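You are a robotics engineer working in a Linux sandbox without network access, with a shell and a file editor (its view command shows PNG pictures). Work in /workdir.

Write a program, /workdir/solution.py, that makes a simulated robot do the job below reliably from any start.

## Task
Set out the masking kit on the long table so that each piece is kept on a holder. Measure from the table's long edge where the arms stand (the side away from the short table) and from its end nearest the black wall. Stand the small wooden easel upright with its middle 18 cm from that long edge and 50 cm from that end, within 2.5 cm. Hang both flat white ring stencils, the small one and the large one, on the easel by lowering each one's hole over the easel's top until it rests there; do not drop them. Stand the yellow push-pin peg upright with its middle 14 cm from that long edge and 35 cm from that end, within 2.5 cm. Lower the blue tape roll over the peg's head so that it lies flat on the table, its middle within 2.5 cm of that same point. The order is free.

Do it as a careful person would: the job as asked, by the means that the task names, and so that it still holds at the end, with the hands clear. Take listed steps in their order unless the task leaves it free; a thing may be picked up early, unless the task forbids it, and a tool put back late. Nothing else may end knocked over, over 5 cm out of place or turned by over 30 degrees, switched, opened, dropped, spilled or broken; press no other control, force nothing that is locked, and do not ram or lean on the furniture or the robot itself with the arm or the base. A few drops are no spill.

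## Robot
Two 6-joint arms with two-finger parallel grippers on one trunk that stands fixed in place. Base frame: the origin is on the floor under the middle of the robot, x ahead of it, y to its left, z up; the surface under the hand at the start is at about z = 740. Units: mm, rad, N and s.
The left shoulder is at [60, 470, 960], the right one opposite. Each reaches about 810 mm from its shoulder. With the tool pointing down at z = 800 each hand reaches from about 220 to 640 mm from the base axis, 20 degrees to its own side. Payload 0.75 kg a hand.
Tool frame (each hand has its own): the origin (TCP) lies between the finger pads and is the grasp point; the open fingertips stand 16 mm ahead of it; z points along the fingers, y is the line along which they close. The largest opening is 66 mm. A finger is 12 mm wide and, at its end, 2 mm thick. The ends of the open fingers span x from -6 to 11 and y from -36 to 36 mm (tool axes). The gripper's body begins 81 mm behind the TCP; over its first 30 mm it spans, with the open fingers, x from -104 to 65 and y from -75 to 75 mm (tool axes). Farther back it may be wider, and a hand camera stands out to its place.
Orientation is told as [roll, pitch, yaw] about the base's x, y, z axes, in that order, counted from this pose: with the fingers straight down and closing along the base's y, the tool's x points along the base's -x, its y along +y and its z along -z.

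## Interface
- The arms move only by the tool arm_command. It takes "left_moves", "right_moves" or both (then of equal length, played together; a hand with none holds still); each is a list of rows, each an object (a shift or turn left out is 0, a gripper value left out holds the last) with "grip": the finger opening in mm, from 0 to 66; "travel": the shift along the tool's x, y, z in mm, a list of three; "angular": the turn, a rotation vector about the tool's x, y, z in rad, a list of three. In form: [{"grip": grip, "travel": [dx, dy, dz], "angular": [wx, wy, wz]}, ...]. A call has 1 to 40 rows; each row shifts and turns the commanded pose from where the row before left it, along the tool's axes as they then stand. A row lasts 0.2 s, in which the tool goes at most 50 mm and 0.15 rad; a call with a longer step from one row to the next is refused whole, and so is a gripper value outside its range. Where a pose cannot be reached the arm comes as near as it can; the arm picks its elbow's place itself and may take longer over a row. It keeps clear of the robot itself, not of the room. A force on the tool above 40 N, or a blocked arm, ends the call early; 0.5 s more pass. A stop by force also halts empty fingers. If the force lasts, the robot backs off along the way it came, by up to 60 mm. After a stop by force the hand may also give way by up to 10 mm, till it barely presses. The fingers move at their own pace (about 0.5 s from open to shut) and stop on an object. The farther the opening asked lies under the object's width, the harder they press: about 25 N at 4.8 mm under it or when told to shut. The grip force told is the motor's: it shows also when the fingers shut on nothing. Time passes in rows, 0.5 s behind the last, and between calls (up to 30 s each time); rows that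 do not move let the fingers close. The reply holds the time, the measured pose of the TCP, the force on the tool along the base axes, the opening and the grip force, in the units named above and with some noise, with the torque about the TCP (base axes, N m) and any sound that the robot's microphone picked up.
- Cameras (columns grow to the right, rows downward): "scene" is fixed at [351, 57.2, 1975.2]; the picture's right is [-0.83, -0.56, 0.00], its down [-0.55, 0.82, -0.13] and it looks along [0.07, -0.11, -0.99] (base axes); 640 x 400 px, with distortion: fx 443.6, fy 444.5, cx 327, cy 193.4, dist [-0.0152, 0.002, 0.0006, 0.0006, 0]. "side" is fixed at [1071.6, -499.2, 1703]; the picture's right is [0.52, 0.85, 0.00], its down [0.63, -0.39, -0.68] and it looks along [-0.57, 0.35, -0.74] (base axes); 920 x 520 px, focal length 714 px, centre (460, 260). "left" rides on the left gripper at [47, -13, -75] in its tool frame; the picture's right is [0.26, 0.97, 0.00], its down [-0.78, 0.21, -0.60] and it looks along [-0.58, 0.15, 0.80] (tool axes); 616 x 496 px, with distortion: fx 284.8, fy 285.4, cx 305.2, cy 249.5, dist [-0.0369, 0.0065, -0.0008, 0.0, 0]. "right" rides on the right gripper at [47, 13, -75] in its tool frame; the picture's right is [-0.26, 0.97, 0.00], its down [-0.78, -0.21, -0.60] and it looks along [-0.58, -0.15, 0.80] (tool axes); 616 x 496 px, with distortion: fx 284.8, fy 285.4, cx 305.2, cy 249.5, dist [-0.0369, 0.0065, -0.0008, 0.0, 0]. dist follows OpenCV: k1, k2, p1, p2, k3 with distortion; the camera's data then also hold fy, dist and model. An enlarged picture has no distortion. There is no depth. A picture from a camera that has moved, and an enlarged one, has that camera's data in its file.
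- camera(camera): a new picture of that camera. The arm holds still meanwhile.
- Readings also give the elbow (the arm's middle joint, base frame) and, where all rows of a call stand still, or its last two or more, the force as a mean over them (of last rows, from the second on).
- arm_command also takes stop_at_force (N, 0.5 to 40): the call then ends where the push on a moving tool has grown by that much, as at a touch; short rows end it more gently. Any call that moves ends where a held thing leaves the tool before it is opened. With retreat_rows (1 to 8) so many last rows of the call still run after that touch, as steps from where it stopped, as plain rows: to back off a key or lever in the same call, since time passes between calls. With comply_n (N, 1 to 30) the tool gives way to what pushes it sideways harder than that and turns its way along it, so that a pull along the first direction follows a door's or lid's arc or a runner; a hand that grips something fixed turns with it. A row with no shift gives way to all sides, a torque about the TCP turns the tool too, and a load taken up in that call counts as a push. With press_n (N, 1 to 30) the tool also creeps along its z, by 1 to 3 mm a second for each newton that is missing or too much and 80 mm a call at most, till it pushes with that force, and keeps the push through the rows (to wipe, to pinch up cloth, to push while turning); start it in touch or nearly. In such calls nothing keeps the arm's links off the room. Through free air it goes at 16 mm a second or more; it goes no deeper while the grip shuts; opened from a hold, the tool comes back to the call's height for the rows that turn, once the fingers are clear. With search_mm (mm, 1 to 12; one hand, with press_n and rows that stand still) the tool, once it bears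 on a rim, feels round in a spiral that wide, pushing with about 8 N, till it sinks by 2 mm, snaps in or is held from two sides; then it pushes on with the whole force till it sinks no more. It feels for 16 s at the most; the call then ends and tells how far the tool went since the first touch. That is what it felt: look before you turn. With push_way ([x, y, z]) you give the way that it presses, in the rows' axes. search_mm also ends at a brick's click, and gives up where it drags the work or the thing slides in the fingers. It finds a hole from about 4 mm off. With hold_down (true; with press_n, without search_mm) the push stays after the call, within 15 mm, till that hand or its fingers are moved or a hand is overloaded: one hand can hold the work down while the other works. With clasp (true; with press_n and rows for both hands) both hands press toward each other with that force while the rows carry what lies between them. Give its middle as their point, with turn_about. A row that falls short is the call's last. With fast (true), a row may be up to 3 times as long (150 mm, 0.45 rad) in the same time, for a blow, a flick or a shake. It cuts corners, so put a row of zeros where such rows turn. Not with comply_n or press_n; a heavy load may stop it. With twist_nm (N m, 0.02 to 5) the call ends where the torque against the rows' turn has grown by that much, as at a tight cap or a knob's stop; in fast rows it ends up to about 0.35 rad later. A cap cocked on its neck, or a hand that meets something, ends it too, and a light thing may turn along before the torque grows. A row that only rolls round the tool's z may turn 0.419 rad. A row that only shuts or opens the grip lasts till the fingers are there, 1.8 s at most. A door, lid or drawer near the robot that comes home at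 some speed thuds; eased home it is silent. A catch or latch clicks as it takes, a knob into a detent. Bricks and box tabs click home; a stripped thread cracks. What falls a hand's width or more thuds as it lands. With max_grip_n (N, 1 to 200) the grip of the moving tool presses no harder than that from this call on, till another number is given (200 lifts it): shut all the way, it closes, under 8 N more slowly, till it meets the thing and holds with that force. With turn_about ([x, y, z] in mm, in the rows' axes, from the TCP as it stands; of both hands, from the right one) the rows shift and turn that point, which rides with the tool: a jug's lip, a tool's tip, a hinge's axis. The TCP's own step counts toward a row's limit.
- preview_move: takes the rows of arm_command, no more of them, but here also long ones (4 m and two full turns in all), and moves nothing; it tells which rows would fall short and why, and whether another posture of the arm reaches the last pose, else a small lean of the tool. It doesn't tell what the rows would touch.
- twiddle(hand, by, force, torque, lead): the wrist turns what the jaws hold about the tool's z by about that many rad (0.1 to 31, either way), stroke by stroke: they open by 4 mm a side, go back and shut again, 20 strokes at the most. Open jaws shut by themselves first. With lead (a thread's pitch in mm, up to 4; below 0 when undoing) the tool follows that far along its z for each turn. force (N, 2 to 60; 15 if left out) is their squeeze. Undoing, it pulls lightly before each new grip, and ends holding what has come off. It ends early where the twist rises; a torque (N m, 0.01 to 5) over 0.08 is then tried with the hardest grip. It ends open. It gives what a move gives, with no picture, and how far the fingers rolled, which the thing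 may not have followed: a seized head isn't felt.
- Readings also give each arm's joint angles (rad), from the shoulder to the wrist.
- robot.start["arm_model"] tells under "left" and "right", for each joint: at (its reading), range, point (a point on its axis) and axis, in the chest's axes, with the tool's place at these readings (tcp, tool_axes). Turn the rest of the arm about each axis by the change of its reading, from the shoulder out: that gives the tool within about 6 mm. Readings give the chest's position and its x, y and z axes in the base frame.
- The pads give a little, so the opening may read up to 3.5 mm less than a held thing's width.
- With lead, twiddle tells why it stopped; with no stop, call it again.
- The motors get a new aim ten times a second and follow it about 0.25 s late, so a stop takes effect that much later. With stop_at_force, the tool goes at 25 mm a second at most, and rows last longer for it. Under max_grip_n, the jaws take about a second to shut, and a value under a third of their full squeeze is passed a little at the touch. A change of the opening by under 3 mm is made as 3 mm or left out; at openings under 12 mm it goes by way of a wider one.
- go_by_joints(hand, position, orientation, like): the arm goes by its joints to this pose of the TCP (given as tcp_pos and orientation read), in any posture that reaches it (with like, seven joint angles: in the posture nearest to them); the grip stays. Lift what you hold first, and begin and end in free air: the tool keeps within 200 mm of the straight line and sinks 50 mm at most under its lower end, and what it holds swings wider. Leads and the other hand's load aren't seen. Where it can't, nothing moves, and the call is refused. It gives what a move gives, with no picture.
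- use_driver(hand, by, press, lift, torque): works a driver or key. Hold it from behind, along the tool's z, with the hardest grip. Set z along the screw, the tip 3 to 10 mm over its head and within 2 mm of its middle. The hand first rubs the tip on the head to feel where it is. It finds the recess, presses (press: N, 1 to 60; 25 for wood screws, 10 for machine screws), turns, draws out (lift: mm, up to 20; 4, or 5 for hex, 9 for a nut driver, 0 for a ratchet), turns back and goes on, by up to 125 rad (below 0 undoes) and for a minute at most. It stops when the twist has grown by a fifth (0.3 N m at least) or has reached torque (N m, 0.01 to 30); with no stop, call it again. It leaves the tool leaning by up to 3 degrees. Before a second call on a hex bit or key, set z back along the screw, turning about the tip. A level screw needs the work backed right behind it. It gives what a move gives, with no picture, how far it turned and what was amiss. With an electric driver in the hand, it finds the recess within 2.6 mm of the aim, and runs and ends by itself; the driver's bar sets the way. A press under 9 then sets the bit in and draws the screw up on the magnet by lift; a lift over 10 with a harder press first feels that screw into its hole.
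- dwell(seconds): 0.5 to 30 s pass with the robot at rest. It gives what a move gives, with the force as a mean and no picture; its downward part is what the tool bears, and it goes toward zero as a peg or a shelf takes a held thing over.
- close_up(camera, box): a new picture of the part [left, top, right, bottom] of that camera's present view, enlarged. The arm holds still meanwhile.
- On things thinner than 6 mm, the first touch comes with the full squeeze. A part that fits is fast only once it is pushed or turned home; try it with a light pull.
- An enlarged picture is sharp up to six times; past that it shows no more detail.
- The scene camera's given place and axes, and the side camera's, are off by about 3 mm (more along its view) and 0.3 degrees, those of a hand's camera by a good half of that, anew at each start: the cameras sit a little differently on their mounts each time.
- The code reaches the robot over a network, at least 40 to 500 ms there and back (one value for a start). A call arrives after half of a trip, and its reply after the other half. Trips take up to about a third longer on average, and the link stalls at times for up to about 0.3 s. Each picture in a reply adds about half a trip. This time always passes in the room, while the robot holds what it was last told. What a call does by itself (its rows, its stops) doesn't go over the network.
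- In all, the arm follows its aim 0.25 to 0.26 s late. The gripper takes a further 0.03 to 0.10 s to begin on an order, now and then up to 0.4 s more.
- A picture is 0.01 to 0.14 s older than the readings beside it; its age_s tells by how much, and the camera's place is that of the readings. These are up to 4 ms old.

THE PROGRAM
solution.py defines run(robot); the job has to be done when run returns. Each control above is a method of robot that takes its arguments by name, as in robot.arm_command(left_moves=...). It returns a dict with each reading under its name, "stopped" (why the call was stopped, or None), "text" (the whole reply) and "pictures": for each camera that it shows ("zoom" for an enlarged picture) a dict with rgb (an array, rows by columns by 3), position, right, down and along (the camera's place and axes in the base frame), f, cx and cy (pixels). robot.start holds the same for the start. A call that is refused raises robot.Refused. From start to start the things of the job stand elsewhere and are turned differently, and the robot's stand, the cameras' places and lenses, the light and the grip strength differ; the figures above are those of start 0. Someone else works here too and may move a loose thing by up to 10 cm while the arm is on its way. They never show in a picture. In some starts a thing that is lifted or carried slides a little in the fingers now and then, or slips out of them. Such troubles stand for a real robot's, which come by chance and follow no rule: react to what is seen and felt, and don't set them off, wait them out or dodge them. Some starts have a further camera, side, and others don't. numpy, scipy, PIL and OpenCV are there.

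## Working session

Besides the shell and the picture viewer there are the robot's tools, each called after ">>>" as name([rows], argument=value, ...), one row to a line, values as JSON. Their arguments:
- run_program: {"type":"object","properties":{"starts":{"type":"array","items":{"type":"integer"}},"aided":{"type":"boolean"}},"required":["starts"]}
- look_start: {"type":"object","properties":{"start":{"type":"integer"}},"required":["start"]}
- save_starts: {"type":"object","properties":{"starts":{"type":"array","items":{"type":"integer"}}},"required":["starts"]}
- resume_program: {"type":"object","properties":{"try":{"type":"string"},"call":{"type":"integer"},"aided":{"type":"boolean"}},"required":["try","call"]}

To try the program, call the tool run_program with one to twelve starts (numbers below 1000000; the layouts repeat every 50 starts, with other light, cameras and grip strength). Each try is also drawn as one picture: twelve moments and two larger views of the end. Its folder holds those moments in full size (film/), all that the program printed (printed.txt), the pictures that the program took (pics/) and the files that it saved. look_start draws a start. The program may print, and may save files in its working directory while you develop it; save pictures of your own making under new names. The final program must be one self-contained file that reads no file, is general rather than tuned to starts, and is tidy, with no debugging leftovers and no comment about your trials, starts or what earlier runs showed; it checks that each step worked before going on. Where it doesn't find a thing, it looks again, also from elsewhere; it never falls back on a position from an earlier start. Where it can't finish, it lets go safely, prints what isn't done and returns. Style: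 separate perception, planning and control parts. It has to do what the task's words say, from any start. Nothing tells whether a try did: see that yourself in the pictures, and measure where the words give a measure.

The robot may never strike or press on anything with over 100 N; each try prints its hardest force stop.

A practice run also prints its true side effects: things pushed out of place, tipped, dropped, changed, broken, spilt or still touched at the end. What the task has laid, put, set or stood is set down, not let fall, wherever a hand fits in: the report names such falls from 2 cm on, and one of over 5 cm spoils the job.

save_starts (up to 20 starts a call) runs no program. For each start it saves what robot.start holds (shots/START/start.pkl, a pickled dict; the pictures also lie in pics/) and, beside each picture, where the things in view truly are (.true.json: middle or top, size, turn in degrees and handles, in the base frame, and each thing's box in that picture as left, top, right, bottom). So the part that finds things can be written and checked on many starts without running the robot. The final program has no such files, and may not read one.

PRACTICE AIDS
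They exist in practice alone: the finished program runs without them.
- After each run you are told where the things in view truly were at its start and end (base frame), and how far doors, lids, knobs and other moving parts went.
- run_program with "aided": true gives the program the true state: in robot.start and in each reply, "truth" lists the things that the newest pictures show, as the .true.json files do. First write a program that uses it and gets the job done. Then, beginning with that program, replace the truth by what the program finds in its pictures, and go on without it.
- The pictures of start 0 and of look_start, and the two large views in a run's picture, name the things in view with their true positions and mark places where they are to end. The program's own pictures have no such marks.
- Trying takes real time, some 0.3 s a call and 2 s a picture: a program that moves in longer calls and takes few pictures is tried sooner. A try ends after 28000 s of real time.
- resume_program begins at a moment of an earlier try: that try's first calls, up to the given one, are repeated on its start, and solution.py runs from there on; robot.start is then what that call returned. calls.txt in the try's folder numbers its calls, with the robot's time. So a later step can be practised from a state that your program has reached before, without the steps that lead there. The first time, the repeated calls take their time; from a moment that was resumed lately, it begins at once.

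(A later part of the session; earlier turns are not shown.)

```bash
cd /workdir; sed -n 900,1260p solution.py
```

```text
@functools.cache
def holds_for(shape):
    if shape in RINGS:
        holds = wall_holds(shape.bore, shape.bore + RING_WALL, 0, RING_THICKNESS)
    elif shape is TAPE:
        holds = wall_holds(TAPE_BORE, TAPE_RADIUS, 7, TAPE_HEIGHT)
    else:
        holds = peg_holds() if shape is PEG else easel_holds()
    return sorted(holds, key=lambda hold: hold.cost)


@functools.cache
def gripper_planes(opening):
    return [np.unique(ConvexHull(part).equations.round(4), axis=0).astype(np.float32)
            for part in gripper_corners(opening)]


def gripper_gap(tools, opening, balls):
    """For each tool pose, the least room between the gripper and the balls."""
    middles = carry(tools, np.array([[0, 0, -90.0]])).reshape(-1, 3)
    balls = balls[KDTree(middles).query(balls[:, :3])[0] < 190]
    local = carry(inverse(tools), balls[:, :3]).astype(np.float32)
    gaps = [(local @ planes[:, :3].T + planes[:, 3]).max(-1) - balls[:, 3]
            for planes in gripper_planes(round(opening))]
    return np.min(gaps, axis=(0, -1), initial=40)


def load_gap(frames, load, balls):
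    """For each pose of a carried thing, the least room between it and the balls."""
    spans, nearest = KDTree(balls[:, :3]).query(carry(frames, load[:, :3]))
    return (spans - balls[nearest, 3] - load[:, 3]).min(-1)


def height_of(frames, load):
    """How far the lowest point of a thing is above the table."""
    return (carry(frames, load[:, :3])[..., 2] - load[:, 3]).min(-1) - TABLE_Z


def crowding(gap, wanted, least):
    """A cost for having less room than wanted."""
    return np.where(gap > least, 4 * (np.maximum(wanted - gap, 0) / (wanted - least)) ** 2, np.inf)


def withdrawal(tools):
    """The tool poses between a grasp and the free air behind it."""
    return tools[..., None, :, :] @ pose(place=np.outer([0, 15, 40, APPROACH], -UP))


def rides_on_easel(things, shape):
    return (shape in RINGS and shape in things and EASEL in things
            and apart(things[shape], things[EASEL]) < 22 and things[shape][2, 3] > TABLE_Z + 12)


def peg_is_in_tape(things):
    return (PEG in things and TAPE in things
            and apart(things[PEG], things[TAPE]) < TAPE_BORE - PEG.radius + 2)


class Planner:
    """Finds holds, goal poses and routes for one move among the other things."""

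    def __init__(self, arms, things, move):
        self.arms, self.move, self.frame = arms, move, things[move.shape]
        self.carried = {shape: inverse(self.frame) @ frame for shape, frame in things.items()
                        if shape is move.shape
                        or (move.shape is EASEL and rides_on_easel(things, shape))}
        self.load = np.vstack([shape.balls_at(seat) for shape, seat in self.carried.items()])
        (_, _, low), (front, side, high) = STAND[0], STAND[-1]
        stand = box_corners([front - 15], np.arange(-side, side, 20), (low + 15, high - 15))
        stand = np.c_[carry(arms[0].kin.base, stand), np.full(len(stand), 15)]
        self.others = np.vstack([stand] + [shape.balls_at(frame) for shape, frame in things.items()
                                           if shape not in self.carried])

    def hand_costs(self, arm, tools, opening):
        """The cost in reach and room of each run of tool poses (runs, poses, 4, 4). The arm
        swings up from a run's last pose, or down to it."""
        postures = arm.kin.joints(tools)
        swing = arm.kin.tool(arm.kin.swung_up(postures[:, -1], (0.1, 0.2, 0.3)))
        tools = np.concatenate([tools, swing], 1)
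        costs = crowding(arm.kin.slack(postures).min(-1), 0.35, 0.04)
        costs[~(np.abs(np.diff(postures, axis=1)).max((1, 2)) < 1.5)] = np.inf
        free = np.isfinite(costs)
        if free.any():
            lowest = np.array([carry(tools[free], part)[..., 2].min((1, 2)) - TABLE_Z
                               for part in gripper_corners(round(opening))])
            costs[free] += (crowding(gripper_gap(tools[free], opening, self.others).min(-1), 12, 2)
                            + crowding(lowest[:2].min(0), -0.5, -1)
                            + crowding(lowest[2:].min(0), 25, 10))
        return costs

    def pick_costs(self, arm, hold, starts):
        tools = starts @ hold.frame
        run = np.concatenate([raised(tools, CARRY_HEIGHT)[:, None], withdrawal(tools)], 1)
        own = gripper_gap(withdrawal(hold.frame), hold.opening, self.load).min()
        return self.hand_costs(arm, run, hold.opening) + crowding(own, 6, 2)

    def put_costs(self, arm, hold):
        goals = self.move.goals
        rise = np.outer(self.move.entry - height_of(goals, self.load), np.linspace(1, 0.1, 7))
        descent = raised(goals[:, None], rise)
        run = np.concatenate([descent @ hold.frame, withdrawal(goals @ hold.frame)], 1)
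        return self.move.costs + self.hand_costs(arm, run, hold.width + RELEASE)

    def route(self, arm, hold, start, goal):
        """The thing's poses from `start` to the point from which it is lowered to `goal`."""
        sideways = unit(np.cross(UP, goal[:3, 3] - start[:3, 3]))
        turn = turn_between(start, goal)
        for level, detour, way in itertools.product(
                (CARRY_HEIGHT, 55, EASEL.height + 30), (0, 60, -60, 130, -130), (0, 1)):
            half = twist([*(turn / 2 - way * np.pi * unit(turn)), 0, 0, 0])
            via = pose((start @ half)[:3, :3], (start + goal)[:3, 3] / 2 + detour * sideways)
            path = path_through([start, via, goal])
            to_go = np.linalg.norm(path[:, :2, 3] - goal[:2, 3], axis=1)
            climb = self.move.entry - 1.5 * np.maximum(to_go - self.move.shape.radius - 40, 0)
            path = raised(path, np.maximum(level, climb) - height_of(path, self.load))
            path = np.concatenate([line_of_poses(start, path[0]), path])
            postures = arm.kin.joints(path @ hold.frame)
            slack = arm.kin.slack(postures)
            if (slack.min() < np.clip(min(slack[0], slack[-1]) - 0.03, 0, 0.12)
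                    or np.abs(np.diff(postures, axis=0)).max() > 0.6):
                continue
            room = np.minimum(load_gap(path, self.load, self.others),
                              gripper_gap(path @ hold.frame, hold.width, self.others))
            if room.min() > min(12, room[0] - 1, room[-1] - 1):
                return path
        return None

    def delivery(self, arm, hold, start):
        """The best goal for a held thing and the route to it."""
        travel = arm.kin.joints(self.move.goals @ hold.frame) - arm.kin.joints(start @ hold.frame)
        costs = self.put_costs(arm, hold) + 0.3 * np.nan_to_num(np.abs(travel).max(-1))
        for index in np.argsort(costs)[:6]:
            if np.isfinite(costs[index]):
                path = self.route(arm, hold, start, self.move.goals[index])
                if path is not None:
                    return self.move.goals[index], path
        return None

    def plan(self, failures):
        """The best arm and hold, or None where the move cannot be made now. `failures` counts
        how often each pair of them has gone wrong."""
        clear = load_gap(self.move.goals, self.load, self.others) > (-7 if self.move.base else 15)
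        self.move.costs = np.where(clear, self.move.costs, np.inf)
        starts = self.frame @ SPINS if self.move.shape.is_round else self.frame[None]
        options = []
        for hold, arm in itertools.product(holds_for(self.move.shape), self.arms):
            picks = self.pick_costs(arm, hold, starts)
            if np.isfinite(picks).any():
                puts = self.put_costs(arm, hold)
                end = arm.kin.joints(self.move.goals[puts.argmin()] @ hold.frame)
                travel = np.abs(arm.kin.joints(starts @ hold.frame) - end).max(-1)
                costs = (hold.cost + failures[arm, hold] + picks + puts.min()
                         + 0.3 * np.nan_to_num(travel))
                options += [(costs[i], Plan(arm, hold, starts[i])) for i in np.argsort(costs)[:3]
                            if np.isfinite(costs[i])]
        for _, plan in sorted(options, key=lambda option: option[0])[:12]:
            if self.delivery(plan.arm, plan.hold, raised(plan.start, CARRY_HEIGHT)):
                return plan
        return None


def ring_seats(ring, balls, axis):
    """For each way of turning and tilting a ring, the lowest pose to which it can be lowered
    over the balls around an upright axis."""
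    tilts = about(1, np.radians([0, 8, 16, 24]))
    turns = np.concatenate([SPINS[:, :3, :3] @ tilt for tilt in tilts])
    centres = axis + box_corners(np.arange(-12, 13, 1.5), np.arange(-12, 13, 1.5), [0])[:, :2]
    across = balls[:, :2] - centres[:, None]
    seats = []
    for turn in turns:
        slope = across @ turn[:2, 2] / turn[2, 2]
        radial = np.sqrt((across ** 2).sum(-1) + slope ** 2)
        beside = np.maximum(np.abs(radial - ring.bore - RING_WALL / 2) - RING_WALL / 2, 0)
        bulge = np.sqrt(np.maximum(balls[:, 3] ** 2 - beside ** 2, 0))
        heights = np.where(bulge > 0, balls[:, 2] + bulge + slope, TABLE_Z).max(-1)
        best = (heights + 0.1 * np.linalg.norm(centres - axis, axis=1)).argmin()
        seats.append(pose(turn, [*centres[best], heights[best]]))
    return np.array(seats)


def hanging_move(ring, things):
    balls = np.vstack([shape.balls_at(frame) for shape, frame in things.items()
                       if shape is EASEL or (shape is not ring and rides_on_easel(things, shape))])
    seats = ring_seats(ring, balls, things[EASEL][:2, 3])
    settling = seats[:, 2, 3] - seats[:, 2, 3].min()
    costs = np.where(settling < 10, settling / 4 + 3 * np.arccos(seats[:, 2, 2]), np.inf)
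    return Move(ring, seats, costs, EASEL.height + 22, EASEL)


def tape_move(things, mark):
    """The roll goes down a little off the peg's axis, which leaves room for the inner finger."""
    goals = on_table(*things[PEG][:2, 3]) @ SPINS @ shift(5)
    costs = np.linalg.norm(goals[:, :2, 3] - mark[:2, 3], axis=1) / 10
    return Move(TAPE, goals, costs, PEG.height + 18, PEG)


class Agenda:
    """Knows the wanted end state and tells what is still to do."""

    # A thing is put right while that is easy; once something rests on it or round it, it stays.
    BARE_TOLERANCE, TOLERANCE = 12.0, 20.0
    NEEDS = {TAPE: [PEG], LARGE_RING: [EASEL], SMALL_RING: [EASEL, LARGE_RING]}

    def __init__(self, corner):
        self.corner = corner
        self.marks = {EASEL: corner @ shift(*EASEL_MARK), PEG: corner @ shift(*PEG_MARK)}
        self.marks.update({TAPE: self.marks[PEG], LARGE_RING: self.marks[EASEL],
                           SMALL_RING: self.marks[EASEL]})

    def is_done(self, things, shape):
        if shape not in things:
            return False
        if shape in RINGS:
            return rides_on_easel(things, shape)
        frame = things[shape]
        off = apart(frame, self.marks[shape])
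        if shape is TAPE:
            return off < self.TOLERANCE and peg_is_in_tape(things)
        in_use = any(self.is_done(things, other)
                     for other, needs in self.NEEDS.items() if needs[0] is shape)
        return is_upright(frame) and off < (self.TOLERANCE if in_use else self.BARE_TOLERANCE)

    def undone(self, things):
        return [shape for shape in KIT if not self.is_done(things, shape)]

    def move_for(self, things, shape):
        if shape in RINGS:
            return hanging_move(shape, things)
        if shape is TAPE:
            return tape_move(things, self.marks[TAPE])
        return Move(shape, self.marks[shape] @ SPINS, np.zeros(len(SPINS)), CARRY_HEIGHT)

    def room_at(self, things, shape, places):
        """The room that a thing leaves, at each place, to the other things and their marks."""
        taken = [(frame[:2, 3], other.radius)
                 for other, frame in [*things.items(), *self.marks.items()] if other is not shape]
        return np.min([np.linalg.norm(places - middle, axis=-1) - radius - shape.radius
                       for middle, radius in taken], axis=0)

    def aside_move(self, things, shape):
        """A move to some open spot, where the thing is in nobody's way. A toppled thing is laid
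        with its top towards the robot, which is how a hand can set it up."""
        spots = self.corner @ pose(place=box_corners(
            np.arange(130, 350, 35), np.arange(120, 850, 35), [0]))
        places = spots[:, :2, 3]
        ways = [np.linalg.norm(places - frame[:2, 3], axis=1)
                for frame in (things[shape], self.marks[shape])]
        merit = 6 * np.minimum(self.room_at(things, shape, places), 70) - ways[0] - ways[1]
        goals = (spots[np.argsort(-merit)[:12:3], None] @ SPINS[::3]).reshape(-1, 4, 4)
        goals = goals @ shape.nearest_rest(things[shape])
        return Move(shape, goals, 8 * (1 + goals[:, 0, 2]), CARRY_HEIGHT, is_aside=True)

    def moves(self, things):
        """The moves whose turn has come, in the order in which to try them."""
        undone = self.undone(things)
        return [self.move_for(things, shape) for shape in undone
                if shape in things and not set(self.NEEDS.get(shape, [])) & set(undone)]

    def aside_moves(self, things):
        """Moves that may clear the way when no other can be made, the most crowded thing first."""
        loose = [shape for shape in self.undone(things) if shape in things]
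        if PEG in loose and peg_is_in_tape(things):
            loose = [shape for shape in loose if shape not in (PEG, TAPE)] + [TAPE]
        loose.sort(key=lambda shape: self.room_at(things, shape, things[shape][:2, 3]))
        return [self.aside_move(things, shape) for shape in loose]

# ======================================================================================
# Control
# ======================================================================================

class Arm:
    """Moves one arm to true poses. The soft joints stop short of their aim by their friction
    and sag under the arm's weight, so each aim leads its target by that much."""

    ROWS_PER_CALL, ROW_SHIFT, ROW_TURN = 40, 48.0, 0.14
    TRAVEL_HEIGHT = 220.0

    def __init__(self, robot, hand):
        self.robot, self.hand = robot, hand
        self.kin = Kinematics(robot.start, hand)
        self.read(robot.start)
        self.target = self.joints.copy()
        self.aim = self.kin.nominal(self.joints)
        self.way, self.trim = np.zeros(6), np.zeros(6)
        self.parked, self.trail = False, []

    def read(self, reply):
        """Takes in a reply; one that tells of an early end raises a Setback."""
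        self.reply = reply
        self.joints = self.kin.solve(tool_reading(reply, self.hand))
        self.gap = reply[self.hand + "_finger_gap"]
        if reply.get("stopped"):
            self.target, self.aim = self.joints.copy(), self.kin.nominal(self.joints)
            self.way = np.zeros(6)
            raise Setback(f"the {self.hand} arm {reply['stopped']}")

    @property
    def tool(self):
        return self.kin.tool(self.joints)

    @property
    def is_shut(self):
        return self.reply[self.hand + "_grip_force"] > 3

    def body(self):
        """The convex parts of the arm as it stands."""
        cube = box_corners(*[(-35, 35)] * 3)
        shoulder, elbow = carry(self.kin.base, np.array([self.kin.shoulder,
                                                         self.reply[self.hand + "_elbow"]]))
        wrist = (self.tool @ shift(z=-self.kin.hand))[:3, 3]
        return ([carry(self.tool, part) for part in gripper_corners(round(self.gap))]
                + [np.vstack([elbow + cube, end + cube]) for end in (shoulder, wrist)])

    def lead(self, joints):
        """What to add to a joint target so that the joint comes to rest on it."""
        wrist = self.kin.nominal(joints) @ shift(z=-100)
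        load = np.linalg.norm(wrist[:2, 3] - self.kin.shoulder[:2]) / 450
        friction = np.array([0.002, 0.008 + 0.011 * load, 0.008, 0.002, 0.003, 0.002])
        sag = np.array([0, -0.006 + 0.016 * load, 0, 0, 0.003, 0])
        return self.way * friction - sag + self.trim

    def send(self, aims, grip=None):
        """Plays a list of aims as rows."""
        rows, self.parked = [], False
        for aim in aims:
            size = max(distance(self.aim, aim) / self.ROW_SHIFT,
                       np.linalg.norm(turn_between(self.aim, aim)) / self.ROW_TURN)
            for step in (line_of_poses(self.aim, aim, 25) if size > 1 else [aim]):
                rows.append({"travel": (inverse(self.aim) @ step)[:3, 3].tolist(),
                             "angular": turn_between(self.aim, step).tolist()})
                self.aim = step
        if grip is not None:
            rows[0]["grip"] = float(grip)
        for first in range(0, len(rows), self.ROWS_PER_CALL):
            moves = {self.hand + "_moves": rows[first:first + self.ROWS_PER_CALL]}
            try:
                self.read(self.robot.arm_command(**moves))
            except self.robot.Refused as refusal:
                self.read({**self.reply, "stopped": f"refuses to move: {refusal}"})

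    def play(self, postures, speed, grip=None):
        """Goes through joint postures, easing in and out, at up to `speed` mm/s."""
        postures = np.vstack([self.target, postures])
        steps = np.diff(postures, axis=0) * [450, 450, 350, 250, 250, 200]
        length = np.r_[0, np.cumsum(np.linalg.norm(steps, axis=1) + 1e-6)]
        count = int(1.5 * length[-1] / (0.2 * speed)) + 2
        part = np.arange(1, count + 1) / count
        along = length[-1] * part ** 2 * (3 - 2 * part)
        ends = np.stack([np.interp(along, length, column) for column in postures.T], -1)
        self.trail.extend(ends)
        aims = []
        for index, posture in enumerate(ends):
            coming = ends[min(index + 2, count - 1)] - self.target
            self.way = np.where(np.abs(coming) > 0.003, np.sign(coming), self.way)
            self.target = posture
            aims.append(self.kin.nominal(posture + self.lead(posture)))
        self.send(aims, grip)

    def follow(self, poses, speed, grip=None):
```

```bash
cd /workdir; sed -n 1260,1610p solution.py
```

```text
    def follow(self, poses, speed, grip=None):
        """Goes on straight lines through true poses."""
        postures = self.kin.joints(path_through([self.kin.tool(self.target), *poses]))
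        if not np.isfinite(postures).all() or np.abs(np.diff(postures, axis=0)).max() > 1:
            raise Setback(f"the {self.hand} arm cannot follow its path")
        self.play(postures, speed, grip)

    def settle(self, tolerance=1.5, tries=6):
        """Trims the aim until the tool is on its target. For use in free air."""
        for _ in range(tries):
            wanted = self.kin.tool(self.target)
            if (distance(wanted, self.tool) < tolerance
                    and np.linalg.norm(turn_between(wanted, self.tool)) < 0.02):
                return
            error = self.target - self.joints
            self.way = np.where(np.abs(error) > 0.003, np.sign(error), self.way)
            self.trim = np.clip(self.trim + 0.8 * error, -0.06, 0.06)
            self.send([self.kin.nominal(self.target + self.lead(self.target))])

    def jump(self, posture, splits=2):
        """Goes to a posture through free air; this also gives the aim a known value. Where the
        robot finds no way, it is sent half of the way first."""
        self.way, self.trim = np.sign(posture - self.joints), np.zeros(6)
        aimed = posture + self.lead(posture)
        aim = self.kin.nominal(aimed)
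        angles = Rotation.from_matrix(aim[:3, :3] @ about(1, np.pi)).as_euler("xyz")
        self.parked = False
        try:
            self.read(self.robot.go_by_joints(
                hand=self.hand, position=aim[:3, 3].tolist(), orientation=angles.tolist(),
                like=np.insert(aimed, 2, 0).tolist()))
            self.target, self.aim = posture, aim
        except self.robot.Refused as refusal:
            if not splits:
                raise Setback(f"the {self.hand} arm cannot get there: {refusal}") from None
            self.jump(self.above((self.joints + posture) / 2, self.TRAVEL_HEIGHT), splits - 1)
            self.jump(posture, splits - 1)

        self.send([self.aim], opening)

    def park(self):
        """Clears the scene camera's view of the table."""
        if not self.parked:
            side = np.sign(self.kin.shoulder[1])
            self.jump(self.kin.solve(self.kin.pointing(self.kin.shoulder + [160, 250 * side, 70])))
            self.parked = True

    def above(self, posture, height):
        """The posture swung up from the shoulder till the gripper is that high over the table."""
        postures = self.kin.swung_up(posture, np.arange(0, 0.8, 0.02))
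        corners = carry(self.kin.tool(postures), np.vstack(gripper_corners(FULL_OPENING)))
        return postures[np.minimum(corners[..., 2].min(-1), TABLE_Z + height).argmax()]

    def hover(self, tool):
        """Goes over a pose, as low as the tallest thing allows, with the fingers wide open."""
        posture = self.kin.joints(tool)
        self.jump(self.above(posture, self.TRAVEL_HEIGHT))
        self.play([self.above(posture, EASEL.height + 25)], 200, FULL_OPENING)

    def withdraw(self, length):
        """Backs away along the fingers and swings up."""
        postures = self.kin.joints(line_of_poses(self.tool, self.tool @ shift(z=-length)))
        postures = np.vstack([self.joints, postures[self.kin.slack(postures) > -0.1]])
        self.play(postures, 70)
        self.play([self.above(self.target, self.TRAVEL_HEIGHT)], 200)

    def grasp(self):
        """Shuts the fingers and begins a new trail."""
        self.set_grip(0)
        self.trail = [self.joints]

    def retrace(self):
        """Goes back along the trail to where the fingers were shut."""
        trail = np.array(self.trail)
        self.play(trail[np.linalg.norm(trail - self.joints, axis=1).argmin()::-1], 90)

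    def relax(self):
        """Stays where the tool is, without pressing."""
        self.target, self.way = self.joints.copy(), np.zeros(6)
        self.send([self.kin.nominal(self.target + self.lead(self.target))])

    def touch_down(self, most):
        """Goes on downward in small steps until something holds the tool back."""
        for _ in range(int(most / 2)):
            before = self.tool[2, 3]
            self.follow([raised(self.kin.tool(self.target), -2)], 40)
            lag = self.tool[2, 3] - self.kin.tool(self.target)[2, 3]
            if lag > 3 and before - self.tool[2, 3] < 0.5:
                break
        self.relax()


# ======================================================================================
# The job
# ======================================================================================

class Job:
    """Surveys the table, makes the next move, and repeats until nothing is left to do."""

    MAX_MOVES = 20
    # Where a hand looks at the table from: x, y to its own side, lean, roll.
    LOOKOUTS = ((520, 260, 0.5, -2.7), (420, 40, 0.2, -1.5), (320, 380, 0, 0),
                (460, 220, 0.2, 1.4), (520, 60, 0.6, 2.7))

    def __init__(self, robot):
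        self.arms = [Arm(robot, hand) for hand in HANDS]
        self.cameras = Cameras(robot, self.arms)
        self.agenda, self.things, self.expected = None, {}, {}
        self.failures, self.set_aside = collections.Counter(), set()
        self.carrier = None

    def others(self, shape):
        return {other: frame for other, frame in self.things.items() if other is not shape}

    def park(self):
        for arm in self.arms:
            arm.park()

    def tour(self):
        """Each hand in turn looks at the table from all its lookouts."""
        looks = []
        for arm in self.arms:
            side = np.sign(arm.kin.shoulder[1])
            for x, y, lean, roll in self.LOOKOUTS:
                tool = arm.kin.pointing([x, side * y, TABLE_Z + 230], lean, side * roll)
                arm.jump(arm.kin.solve(tool))
                looks.append((arm, self.cameras.hand_view(arm)))
            arm.park()
        return looks

    def learn_table(self):
        """Maps the table, calibrates the arms in that map and finds the marks."""
        self.park()
        table_map, views, sightings = TableMap(self.cameras.quarters()), [], []
        for arm, view in self.tour():
            matches = register(table_map, view)
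            if matches is not None:
                views.append(view)
                sightings.append((arm, view.joints, matches))
        errors = calibrate(self.arms, sightings)
        good = [index for index, error in enumerate(errors) if error < 3]
        if any(sum(sightings[index][0] is arm for index in good) < 3 for arm in self.arms):
            raise Setback("a hand camera does not match the table")
        calibrate(self.arms, [sightings[index] for index in good])
        self.agenda = Agenda(table_map.find_corner([views[index] for index in good]))

    def guesses(self, shape, look):
        """Poses in which a thing may be, the likeliest first; `look` gives a view to search."""
        if shape in self.expected:
            yield self.expected[shape]
        for rest in shape.rests:
            yield from search_table(shape, rest, look().without(self.things))
        if shape in RINGS:
            seat = hanging_move(shape, {EASEL: on_table(0, 0)}).goals[:, 2, 3].min()
            yield from search_table(shape, shift(z=seat - TABLE_Z), look().without(self.things))

    def examine(self, shape, guess, view):
        """What a view shows of a thing near a guessed pose."""
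        view = view.without(self.things)
        if shape in RINGS and guess[2, 3] > TABLE_Z + 12:
            return fit_pose(shape, pose(place=guess[:3, 3]), view, HANGING)
        return fit_pose(shape, shape.at_rest(guess), view)

    def locate(self, shape, look, look_closely, least_visible):
        """Notes the pose of a thing that fits the pictures best, if any does well enough.
        In a new place it has to show more plainly than where it is expected."""
        sightings = []
        for guess in self.guesses(shape, look):
            sighting = self.examine(shape, guess, look_closely(shape, guess))
            least_support = 0.65 if guess is self.expected.get(shape) else 0.75
            if sighting.support > least_support and sighting.visible > least_visible:
                sightings.append(sighting)
                if sighting.support > 0.8 and (shape in RINGS or is_upright(guess)):
                    break
        if sightings:
            best = min(sightings, key=lambda sighting: sighting.misfit)
            self.things[shape] = self.expected[shape] = best.frame

    def missing(self):
        """What is not found yet, first the things that may cover others."""
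        return [shape for shape in reversed(KIT) if shape not in self.things]

    def survey(self):
        """Finds all things with the arms out of the way. What the scene camera does not show
        at a second look either, the hands look for."""
        self.park()
        self.things = {}
        for _ in range(2):
            overview = functools.cache(self.cameras.overview)
            for shape in self.missing():
                least_visible = 0.1 if shape is EASEL else 0.25     # the rings cover most of it
                self.locate(shape, overview, self.cameras.close_view, least_visible)
        for _, view in self.tour() if self.missing() else []:
            for shape in self.missing():
                self.locate(shape, lambda: view, lambda *_: view, 0.5)

    def watch(self, handled):
        """Makes sure that the scene camera shows the other things where they were."""
        overview = self.cameras.overview()
        for shape, frame in self.others(handled).items():
            sighting = fit_pose(shape, frame, overview.without(self.others(shape)))
            if sighting.visible > 0.45 and sighting.support < 0.35:
                raise Setback(f"the {shape.name} is no longer where it was")

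    def check_place(self, arm, shape, frame):
        """Looks from the hand whether a thing is still there, and gives its pose."""
        view = self.cameras.hand_view(arm).without(self.others(shape))
        sighting = fit_pose(shape, frame, view)
        if sighting.visible < 0.3:
            return frame
        if sighting.support < 0.4 or apart(sighting.frame, frame) > 15:
            raise Setback(f"the {shape.name} is no longer where it was")
        return shape.at_rest(sighting.frame)

    def check_hold(self, arm, shape, hold):
        """Makes sure that a thing is in the fingers, and looks how it sits there now."""
        if not 2 < arm.gap < hold.width + 4:
            raise Setback(f"the fingers have lost the {shape.name}")
        view = self.cameras.hand_view(arm)
        tool = arm.kin.tool(view.joints)
        self.things[shape] = fit_held(shape, tool @ inverse(hold.frame), view, tool)
        return dataclasses.replace(hold, frame=inverse(self.things[shape]) @ tool)

    def pick(self, shape, plan):
        """Takes hold of a thing and lifts it a little; gives the hold as it has turned out."""
        arm, hold, frame = plan.arm, plan.hold, shape.at_rest(plan.start)
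        approach = frame @ hold.frame @ shift(z=-APPROACH)
        arm.hover(approach)
        self.watch(shape)
        self.check_place(arm, shape, frame)
        arm.play([arm.kin.joints(approach)], 120)
        frame = self.check_place(arm, shape, frame)
        arm.follow([frame @ hold.frame @ shift(z=-25)], 70, hold.opening)
        arm.settle(2.5)
        frame = self.check_place(arm, shape, frame)
        arm.follow([frame @ hold.frame], 50)
        if shape in RINGS:
            arm.touch_down(12)
        else:
            arm.settle(2)
        self.check_place(arm, shape, frame)
        arm.grasp()
        if abs(arm.gap - hold.width + 1.5) > 4:
            raise Setback(f"the fingers missed the {shape.name}")
        self.carrier = arm
        grip = raised(frame @ hold.frame, (arm.tool - frame @ hold.frame)[2, 3])
        arm.follow([raised(arm.tool, CARRY_HEIGHT)], 60)
        return dataclasses.replace(hold, frame=inverse(frame) @ grip)

    def bring(self, planner, arm, hold):
        """Carries the held thing over its goal, with a halt to look before the last stretch."""
        shape = planner.move.shape
        for left_to_go in (shape.radius + 50, 0):
            hold = self.check_hold(arm, shape, hold)
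            self.watch(shape)
            delivery = planner.delivery(arm, hold, arm.kin.tool(arm.target) @ inverse(hold.frame))
            if delivery is None:
                raise Setback(f"there is no way to carry the {shape.name}")
            goal, path = delivery
            far = np.linalg.norm(path[:, :2, 3] - goal[:2, 3], axis=1) >= left_to_go
            if far.any():
                arm.follow(path[:np.flatnonzero(far)[-1] + 1] @ hold.frame, 150)
        return goal, path[-1], self.check_hold(arm, shape, hold)

    def put(self, planner, arm, hold):
        """Brings the held thing to its goal, lowers it and lets go."""
        shape, base = planner.move.shape, planner.move.base
        for carried in planner.carried:
            del self.things[carried]
        goal, entry, hold = self.bring(planner, arm, hold)
        if base:
            seen = self.check_place(arm, base, base.at_rest(self.things[base]))
            correction = shift(*(seen - self.things[base])[:2, 3])
            goal, entry = correction @ goal, correction @ entry
            arm.follow([entry @ hold.frame], 60)
            arm.settle(2.5)
        arm.follow([raised(goal, 14) @ hold.frame], 70)
        arm.settle(2)
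        hold = self.check_hold(arm, shape, hold)
        arm.follow([goal @ hold.frame], 30)
        if base is not EASEL:   # a seated ring would tip the easel if the hand still shifted
            arm.settle(2, tries=1)
        self.expected.update({carried: goal @ seat for carried, seat in planner.carried.items()})
        self.carrier = None
        arm.set_grip(hold.width + RELEASE)
        arm.withdraw(APPROACH)

    def choose(self):
        """The planner and the plan of the next move, or None."""
        moves = self.agenda.moves(self.things)
        asides = [move for move in self.agenda.aside_moves(self.things)
                  if moves and move.shape not in self.set_aside]
        for move in moves + asides:
            planner = Planner(self.arms, self.things, move)
            plan = planner.plan(self.failures)
            if plan is not None:
                return planner, plan
        return None

    def make_move(self, planner, plan):
        try:
            self.put(planner, plan.arm, self.pick(planner.move.shape, plan))
        except Setback:
            self.failures[plan.arm, plan.hold] += 1
            raise
        if planner.move.is_aside:
            self.set_aside.add(planner.move.shape)
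        else:
            self.set_aside.clear()

    def back_off(self, arm):
        """Sets a held thing down where it was taken, lets go and lifts the hand clear."""
        if arm is self.carrier and arm.gap > 2:
            arm.retrace()
        self.carrier = None
        if arm.is_shut:
            arm.set_grip(min(arm.gap + RELEASE, FULL_OPENING))
        arm.withdraw(50)

    def recover(self):
        for arm in self.arms:
            for _ in range(0 if arm.parked else 4):
                with contextlib.suppress(Setback):
                    self.back_off(arm)
                    break

    def run(self):
        for moves_left in range(self.MAX_MOVES, -1, -1):
            try:
                if self.agenda is None:
                    self.learn_table()
                self.survey()
                choice = self.choose() if moves_left else None
                if choice is None:
                    break
                self.make_move(*choice)
            except Setback as setback:
                print(f"Setback: {setback}.")
                self.recover()
        undone = self.agenda.undone(self.things) if self.agenda else KIT
        print("Not done: " + ", ".join(shape.name for shape in undone) if undone else "Done.")


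def run(robot):
    Job(robot).run()
```

```bash
cd /workdir; sed -i '1i\\' src/50_control.py; head -4 src/50_control.py | cat -A | cut -c1-40; dev/build.sh final; grep -n -B3 '^# =====' solution.py | grep -v '====' | head -60; grep -c 'truth' solution.py; cp solution.py /tmp/solution_final_a.py
```

```text
$
$
# ======================================
# Control$
1606 solution.py
26-    """A step did not work out; the job looks afresh and tries again."""
27-
28-
30-# Geometry
--
216-        return pose(about(2, bearing) @ about(1, np.pi - lean) @ about(2, roll), place)
217-
218-
220-# Models of the kit and of the gripper
--
406-                                      box_corners((-32, 32), (-32, 32), (-235, -100))]
407-
408-
410-# Perception: pictures, the table and the hands' true poses
--
615-    return [float(np.median(np.abs(e))) for e in errors(fit.x)]
616-
617-
619-# Perception: the things
--
813-        return view
814-
815-
817-# Planning
--
1166-        return [self.aside_move(things, shape) for shape in loose]
1167-
1168-
1170-# Control
--
1351-        self.relax()
1352-
1353-
1355-# The job
0
```

>>> run_program(starts=[30,31,32,33,34,35,36,37,38,39], aided=false)

```text
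start 30: the program ran to its end; ended at 279 s after 219 calls; force stops 0; side effects: none; picture: runs/026_start30/film.png
truly, at the start (base frame, mm): mini easel middle [592.0, 78.0, 810.0], turned 94.0 degrees; long table far end top [655.0, 5.0, 740.0], turned -90.0 degrees; circle stencil middle [310.0, 111.0, 742.0], turned 180.0 degrees; circle stencil middle [315.0, 260.0, 742.0], turned 180.0 degrees; canvas riser middle [575.0, -173.0, 755.0], turned 19.0 degrees; masking tape roll middle [417.0, -318.0, 752.0], turned 133.0 degrees
truly, at the end (base frame, mm): mini easel middle [456.0, 41.0, 810.0], turned 91.0 degrees; long table far end top [655.0, 5.0, 740.0], turned -90.0 degrees; circle stencil middle [461.0, 42.0, 818.0], turned -150.0 degrees; circle stencil middle [457.0, 42.0, 775.0], turned -47.0 degrees; canvas riser middle [418.0, -107.0, 755.0], turned 20.0 degrees; masking tape roll middle [411.0, -110.0, 752.0], turned -180.0 degrees
Done.

start 31: the program ran to its end; ended at 270 s after 232 calls; force stops 0; side effects: none; picture: runs/026_start31/film.png
truly, at the start (base frame, mm): mini easel middle [617.0, 92.0, 810.0], turned -90.0 degrees; long table far end top [605.0, 55.0, 740.0], turned -90.0 degrees; circle stencil middle [260.0, 161.0, 742.0], turned 180.0 degrees; circle stencil middle [265.0, 310.0, 742.0], turned 180.0 degrees; canvas riser middle [519.0, -214.0, 755.0], turned -150.0 degrees; masking tape roll middle [378.0, -275.0, 752.0], turned -144.0 degrees
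truly, at the end (base frame, mm): mini easel middle [408.0, 97.0, 810.0], turned -135.0 degrees; long table far end top [605.0, 55.0, 740.0], turned -90.0 degrees; circle stencil middle [403.0, 103.0, 819.0], turned -135.0 degrees; circle stencil middle [406.0, 98.0, 775.0], turned -163.0 degrees; canvas riser middle [368.0, -60.0, 755.0], turned -151.0 degrees; masking tape roll middle [364.0, -57.0, 752.0], turned -83.0 degrees; paint cup middle [560.0, 900.0, 783.0], turned -25.0 degrees
Done.

start 32: the program ran to its end; ended at 335 s after 219 calls; force stops 0; side effects: none; picture: runs/026_start32/film.png
truly, at the start (base frame, mm): mini easel middle [653.0, 106.0, 810.0], turned -129.0 degrees; long table far end top [655.0, 5.0, 740.0], turned -90.0 degrees; circle stencil middle [310.0, 111.0, 742.0], turned 180.0 degrees; circle stencil middle [315.0, 260.0, 742.0], turned 180.0 degrees; canvas riser middle [468.0, -201.0, 755.0], turned 2.0 degrees; masking tape roll middle [371.0, -400.0, 752.0], turned -83.0 degrees
truly, at the end (base frame, mm): mini easel middle [458.0, 31.0, 810.0], turned -135.0 degrees; long table far end top [655.0, 5.0, 740.0], turned -90.0 degrees; circle stencil middle [453.0, 36.0, 819.0], turned -169.0 degrees; circle stencil middle [457.0, 33.0, 775.0], turned -149.0 degrees; canvas riser middle [417.0, -109.0, 755.0], turned 4.0 degrees; masking tape roll middle [412.0, -108.0, 752.0], turned -36.0 degrees
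Done.

start 33: the program ran to its end; ended at 317 s after 217 calls; force stops 0; side effects: none; picture: runs/026_start33/film.png
truly, at the start (base frame, mm): mini easel middle [582.0, 173.0, 810.0], turned -99.0 degrees; long table far end top [605.0, -45.0, 740.0], turned -90.0 degrees; circle stencil middle [260.0, 61.0, 742.0], turned 180.0 degrees; circle stencil middle [265.0, 210.0, 742.0], turned 180.0 degrees; canvas riser middle [468.0, -288.0, 755.0], turned 83.0 degrees; masking tape roll middle [358.0, -351.0, 752.0], turned -73.0 degrees; paint cup middle [560.0, 800.0, 783.0], turned -25.0 degrees; paint cup middle [560.0, 900.0, 783.0], turned 75.0 degrees; canvas riser middle [620.0, 721.0, 755.0], turned 180.0 degrees; canvas riser middle [680.0, 724.0, 755.0], turned 180.0 degrees
truly, at the end (base frame, mm): mini easel middle [408.0, -11.0, 810.0], turned -135.0 degrees; long table far end top [605.0, -45.0, 740.0], turned -90.0 degrees; circle stencil middle [404.0, -3.0, 817.0], turned -87.0 degrees; circle stencil middle [407.0, -9.0, 775.0], turned -142.0 degrees; canvas riser middle [367.0, -162.0, 755.0], turned 98.0 degrees; masking tape roll middle [372.0, -160.0, 752.0], turned -73.0 degrees; paint cup middle [560.0, 800.0, 783.0], turned -25.0 degrees
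Done.

start 34: the program ran to its end; ended at 274 s after 226 calls; force stops 0; side effects: none; picture: runs/026_start34/film.png
truly, at the start (base frame, mm): mini easel middle [545.0, -55.0, 810.0], turned -140.0 degrees; long table far end top [655.0, 5.0, 740.0], turned -90.0 degrees; circle stencil middle [310.0, 111.0, 742.0], turned 180.0 degrees; circle stencil middle [315.0, 260.0, 742.0], turned 180.0 degrees; canvas riser middle [487.0, -315.0, 755.0], turned -179.0 degrees; masking tape roll middle [344.0, -278.0, 752.0], turned -17.0 degrees
truly, at the end (base frame, mm): mini easel middle [454.0, 37.0, 810.0], turned -120.0 degrees; long table far end top [655.0, 5.0, 740.0], turned -90.0 degrees; circle stencil middle [448.0, 40.0, 818.0], turned 172.0 degrees; circle stencil middle [453.0, 37.0, 775.0], turned -157.0 degrees; canvas riser middle [416.0, -111.0, 755.0], turned -163.0 degrees; masking tape roll middle [415.0, -116.0, 752.0], turned -36.0 degrees
Done.

start 35: the program ran to its end; ended at 264 s after 224 calls; force stops 0; side effects: none; picture: runs/026_start35/film.png
truly, at the start (base frame, mm): mini easel middle [599.0, 261.0, 810.0], turned -166.0 degrees; long table far end top [655.0, 55.0, 740.0], turned -90.0 degrees; circle stencil middle [310.0, 161.0, 742.0], turned 180.0 degrees; circle stencil middle [315.0, 310.0, 742.0], turned 180.0 degrees; canvas riser middle [594.0, -115.0, 755.0], turned 172.0 degrees; masking tape roll middle [340.0, -246.0, 752.0], turned -145.0 degrees
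truly, at the end (base frame, mm): mini easel middle [458.0, 85.0, 810.0], turned 165.0 degrees; long table far end top [655.0, 55.0, 740.0], turned -90.0 degrees; circle stencil middle [460.0, 93.0, 819.0], turned -123.0 degrees; circle stencil middle [456.0, 85.0, 776.0], turned 100.0 degrees; canvas riser middle [417.0, -58.0, 755.0], turned 173.0 degrees; masking tape roll middle [418.0, -62.0, 752.0], turned -179.0 degrees
Done.

start 36: the program ran to its end; ended at 264 s after 215 calls; force stops 0; side effects: none; picture: runs/026_start36/film.png
truly, at the start (base frame, mm): mini easel middle [464.0, -38.0, 810.0], turned 95.0 degrees; long table far end top [655.0, 5.0, 740.0], turned -90.0 degrees; circle stencil middle [310.0, 111.0, 742.0], turned 180.0 degrees; circle stencil middle [315.0, 260.0, 742.0], turned 180.0 degrees; canvas riser middle [467.0, -174.0, 755.0], turned 59.0 degrees; masking tape roll middle [350.0, -359.0, 752.0], turned 61.0 degrees
truly, at the end (base frame, mm): mini easel middle [460.0, 35.0, 810.0], turned 105.0 degrees; long table far end top [655.0, 5.0, 740.0], turned -90.0 degrees; circle stencil middle [464.0, 37.0, 818.0], turned -170.0 degrees; circle stencil middle [461.0, 34.0, 775.0], turned 98.0 degrees; canvas riser middle [418.0, -112.0, 755.0], turned 41.0 degrees; masking tape roll middle [412.0, -114.0, 752.0], turned 105.0 degrees
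Done.

start 37: the program ran to its end; ended at 306 s after 237 calls; force stops 0; side effects: none; picture: runs/026_start37/film.png
truly, at the start (base frame, mm): mini easel middle [487.0, 195.0, 810.0], turned -129.0 degrees; long table far end top [605.0, 5.0, 740.0], turned -90.0 degrees; circle stencil middle [260.0, 111.0, 742.0], turned 180.0 degrees; circle stencil middle [265.0, 260.0, 742.0], turned 180.0 degrees; canvas riser middle [518.0, -168.0, 755.0], turned -69.0 degrees; masking tape roll middle [302.0, -311.0, 752.0], turned 2.0 degrees
truly, at the end (base frame, mm): mini easel middle [410.0, 38.0, 810.0], turned -151.0 degrees; long table far end top [605.0, 5.0, 740.0], turned -90.0 degrees; circle stencil middle [406.0, 45.0, 819.0], turned -114.0 degrees; circle stencil middle [410.0, 39.0, 775.0], turned 93.0 degrees; canvas riser middle [366.0, -108.0, 755.0], turned -54.0 degrees; masking tape roll middle [372.0, -109.0, 752.0], turned -13.0 degrees; paint cup middle [560.0, 850.0, 783.0], turned -25.0 degrees
Done.

start 38: the program ran to its end; ended at 341 s after 310 calls; force stops 0; side effects: none; picture: runs/026_start38/film.png
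truly, at the start (base frame, mm): mini easel middle [540.0, 67.0, 810.0], turned -113.0 degrees; long table far end top [605.0, -45.0, 740.0], turned -90.0 degrees; circle stencil middle [260.0, 61.0, 742.0], turned 180.0 degrees; circle stencil middle [265.0, 210.0, 742.0], turned 180.0 degrees; canvas riser middle [516.0, -100.0, 755.0], turned -6.0 degrees; masking tape roll middle [356.0, -362.0, 752.0], turned -158.0 degrees
truly, at the end (base frame, mm): mini easel middle [412.0, -20.0, 810.0], turned -135.0 degrees; long table far end top [605.0, -45.0, 740.0], turned -90.0 degrees; circle stencil middle [407.0, -15.0, 819.0], turned -136.0 degrees; circle stencil middle [411.0, -19.0, 775.0], turned -151.0 degrees; canvas riser middle [367.0, -162.0, 755.0], turned -21.0 degrees; masking tape roll middle [363.0, -158.0, 752.0], turned -113.0 degrees; paint cup middle [560.0, 800.0, 783.0], turned -25.0 degrees
Setback: the peg is no longer where it was.
Setback: the peg is no longer where it was.
Setback: the peg is no longer where it was.
Done.

start 39: the program ran to its end; ended at 347 s after 280 calls; force stops 0; side effects: none; picture: runs/026_start39/film.png
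truly, at the start (base frame, mm): mini easel middle [606.0, 35.0, 810.0], turned -115.0 degrees; long table far end top [605.0, 55.0, 740.0], turned -90.0 degrees; circle stencil middle [260.0, 161.0, 742.0], turned 180.0 degrees; circle stencil middle [265.0, 310.0, 742.0], turned 180.0 degrees; canvas riser middle [559.0, -267.0, 755.0], turned -58.0 degrees; masking tape roll middle [378.0, -247.0, 752.0], turned -147.0 degrees; paint cup middle [560.0, 900.0, 783.0], turned -25.0 degrees; canvas riser middle [620.0, 822.0, 755.0], turned -180.0 degrees
truly, at the end (base frame, mm): mini easel middle [333.0, 87.0, 810.0], turned -136.0 degrees; long table far end top [605.0, 55.0, 740.0], turned -90.0 degrees; circle stencil middle [328.0, 93.0, 819.0], turned 49.0 degrees; circle stencil middle [332.0, 88.0, 775.0], turned -179.0 degrees; canvas riser middle [294.0, -55.0, 755.0], turned 1.0 degrees; masking tape roll middle [293.0, -61.0, 752.0], turned -104.0 degrees
Setback: there is no way to carry the small ring.
Done.
```

```bash
cd /workdir; ls runs/026_start39 runs/026_start39/pics | head -60; cat runs/026_start39/printed.txt; head -40 runs/026_start39/calls.txt | cut -c1-200; ls dev
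```

```text
runs/026_start39:
calls.txt
film
film.png
pics
printed.txt
solution.py

runs/026_start39/pics:
000_left.json
000_left.png
000_right.json
000_right.png
000_scene.json
000_scene.png
000_side.json
000_side.png
003_zoom.json
003_zoom.png
004_zoom.json
004_zoom.png
005_zoom.json
005_zoom.png
006_zoom.json
006_zoom.png
009_left.json
009_left.png
012_left.json
012_left.png
014_left.json
014_left.png
016_left.json
016_left.png
019_left.json
019_left.png
023_right.json
023_right.png
025_right.json
025_right.png
027_right.json
027_right.png
030_right.json
030_right.png
032_right.json
032_right.png
034_scene.json
034_scene.png
035_zoom.json
035_zoom.png
036_zoom.json
036_zoom.png
037_zoom.json
037_zoom.png
038_zoom.json
038_zoom.png
039_zoom.json
039_zoom.png
043_scene.json
043_scene.png
044_left.json
Setback: there is no way to carry the small ring.
Done.
1 1.6 s go_by_joints
2 4.5 s go_by_joints
3 4.6 s close_up
4 4.7 s close_up
5 4.9 s close_up
6 5.1 s close_up
7 8.4 s go_by_joints
8 8.5 s camera
9 10.2 s go_by_joints
10 10.3 s camera
11 12.5 s go_by_joints
12 12.6 s camera
13 14.5 s go_by_joints
14 14.6 s camera
15 16.4 s go_by_joints
16 16.5 s camera
17 19.4 s go_by_joints
18 22.1 s go_by_joints
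19 22.2 s camera
20 24.0 s go_by_joints
21 24.1 s camera
22 26.2 s go_by_joints
23 26.3 s camera
24 28.3 s go_by_joints
25 28.4 s camera
26 30.2 s go_by_joints
27 30.3 s camera
28 33.2 s go_by_joints
29 40.0 s camera
30 40.7 s close_up
31 41.3 s close_up
32 41.9 s close_up
33 42.1 s close_up
34 44.2 s close_up
35 47.1 s go_by_joints
36 48.3 s arm_command
37 48.4 s camera
38 48.8 s camera
39 50.1 s arm_command
40 50.2 s camera
an2.py
an3.py
an4.py
an5.py
build.sh
cal_004_start0.pkl
cal_004_start1.pkl
cal_004_start2.pkl
cast.py
edit.py
exp1.py
exp2.py
exp3.py
fit0.py
fits.py
hooks.py
inject.py
lib.py
lib0.py
old
reg0.py
replay.py
sheet.py
sheet2.py
shifted.py
stats.py
t_cal.py
t_cast.py
t_cast2.py
t_corner0.py
t_crop.py
t_dist.py
t_easel.py
t_fit.py
t_force.py
t_ghost.py
t_hang.py
t_held.py
t_heldring.py
t_hold0.py
t_hold1.py
t_lie.py
t_lie2.py
t_low.py
t_peg0.py
t_plan.py
t_reach.py
t_refit.py
t_round.py
t_scene.py
t_search.py
t_seat.py
t_slide.py
t_topple.py
t_unsigned.py
t_yellow.py
topple.py
tour.py
```

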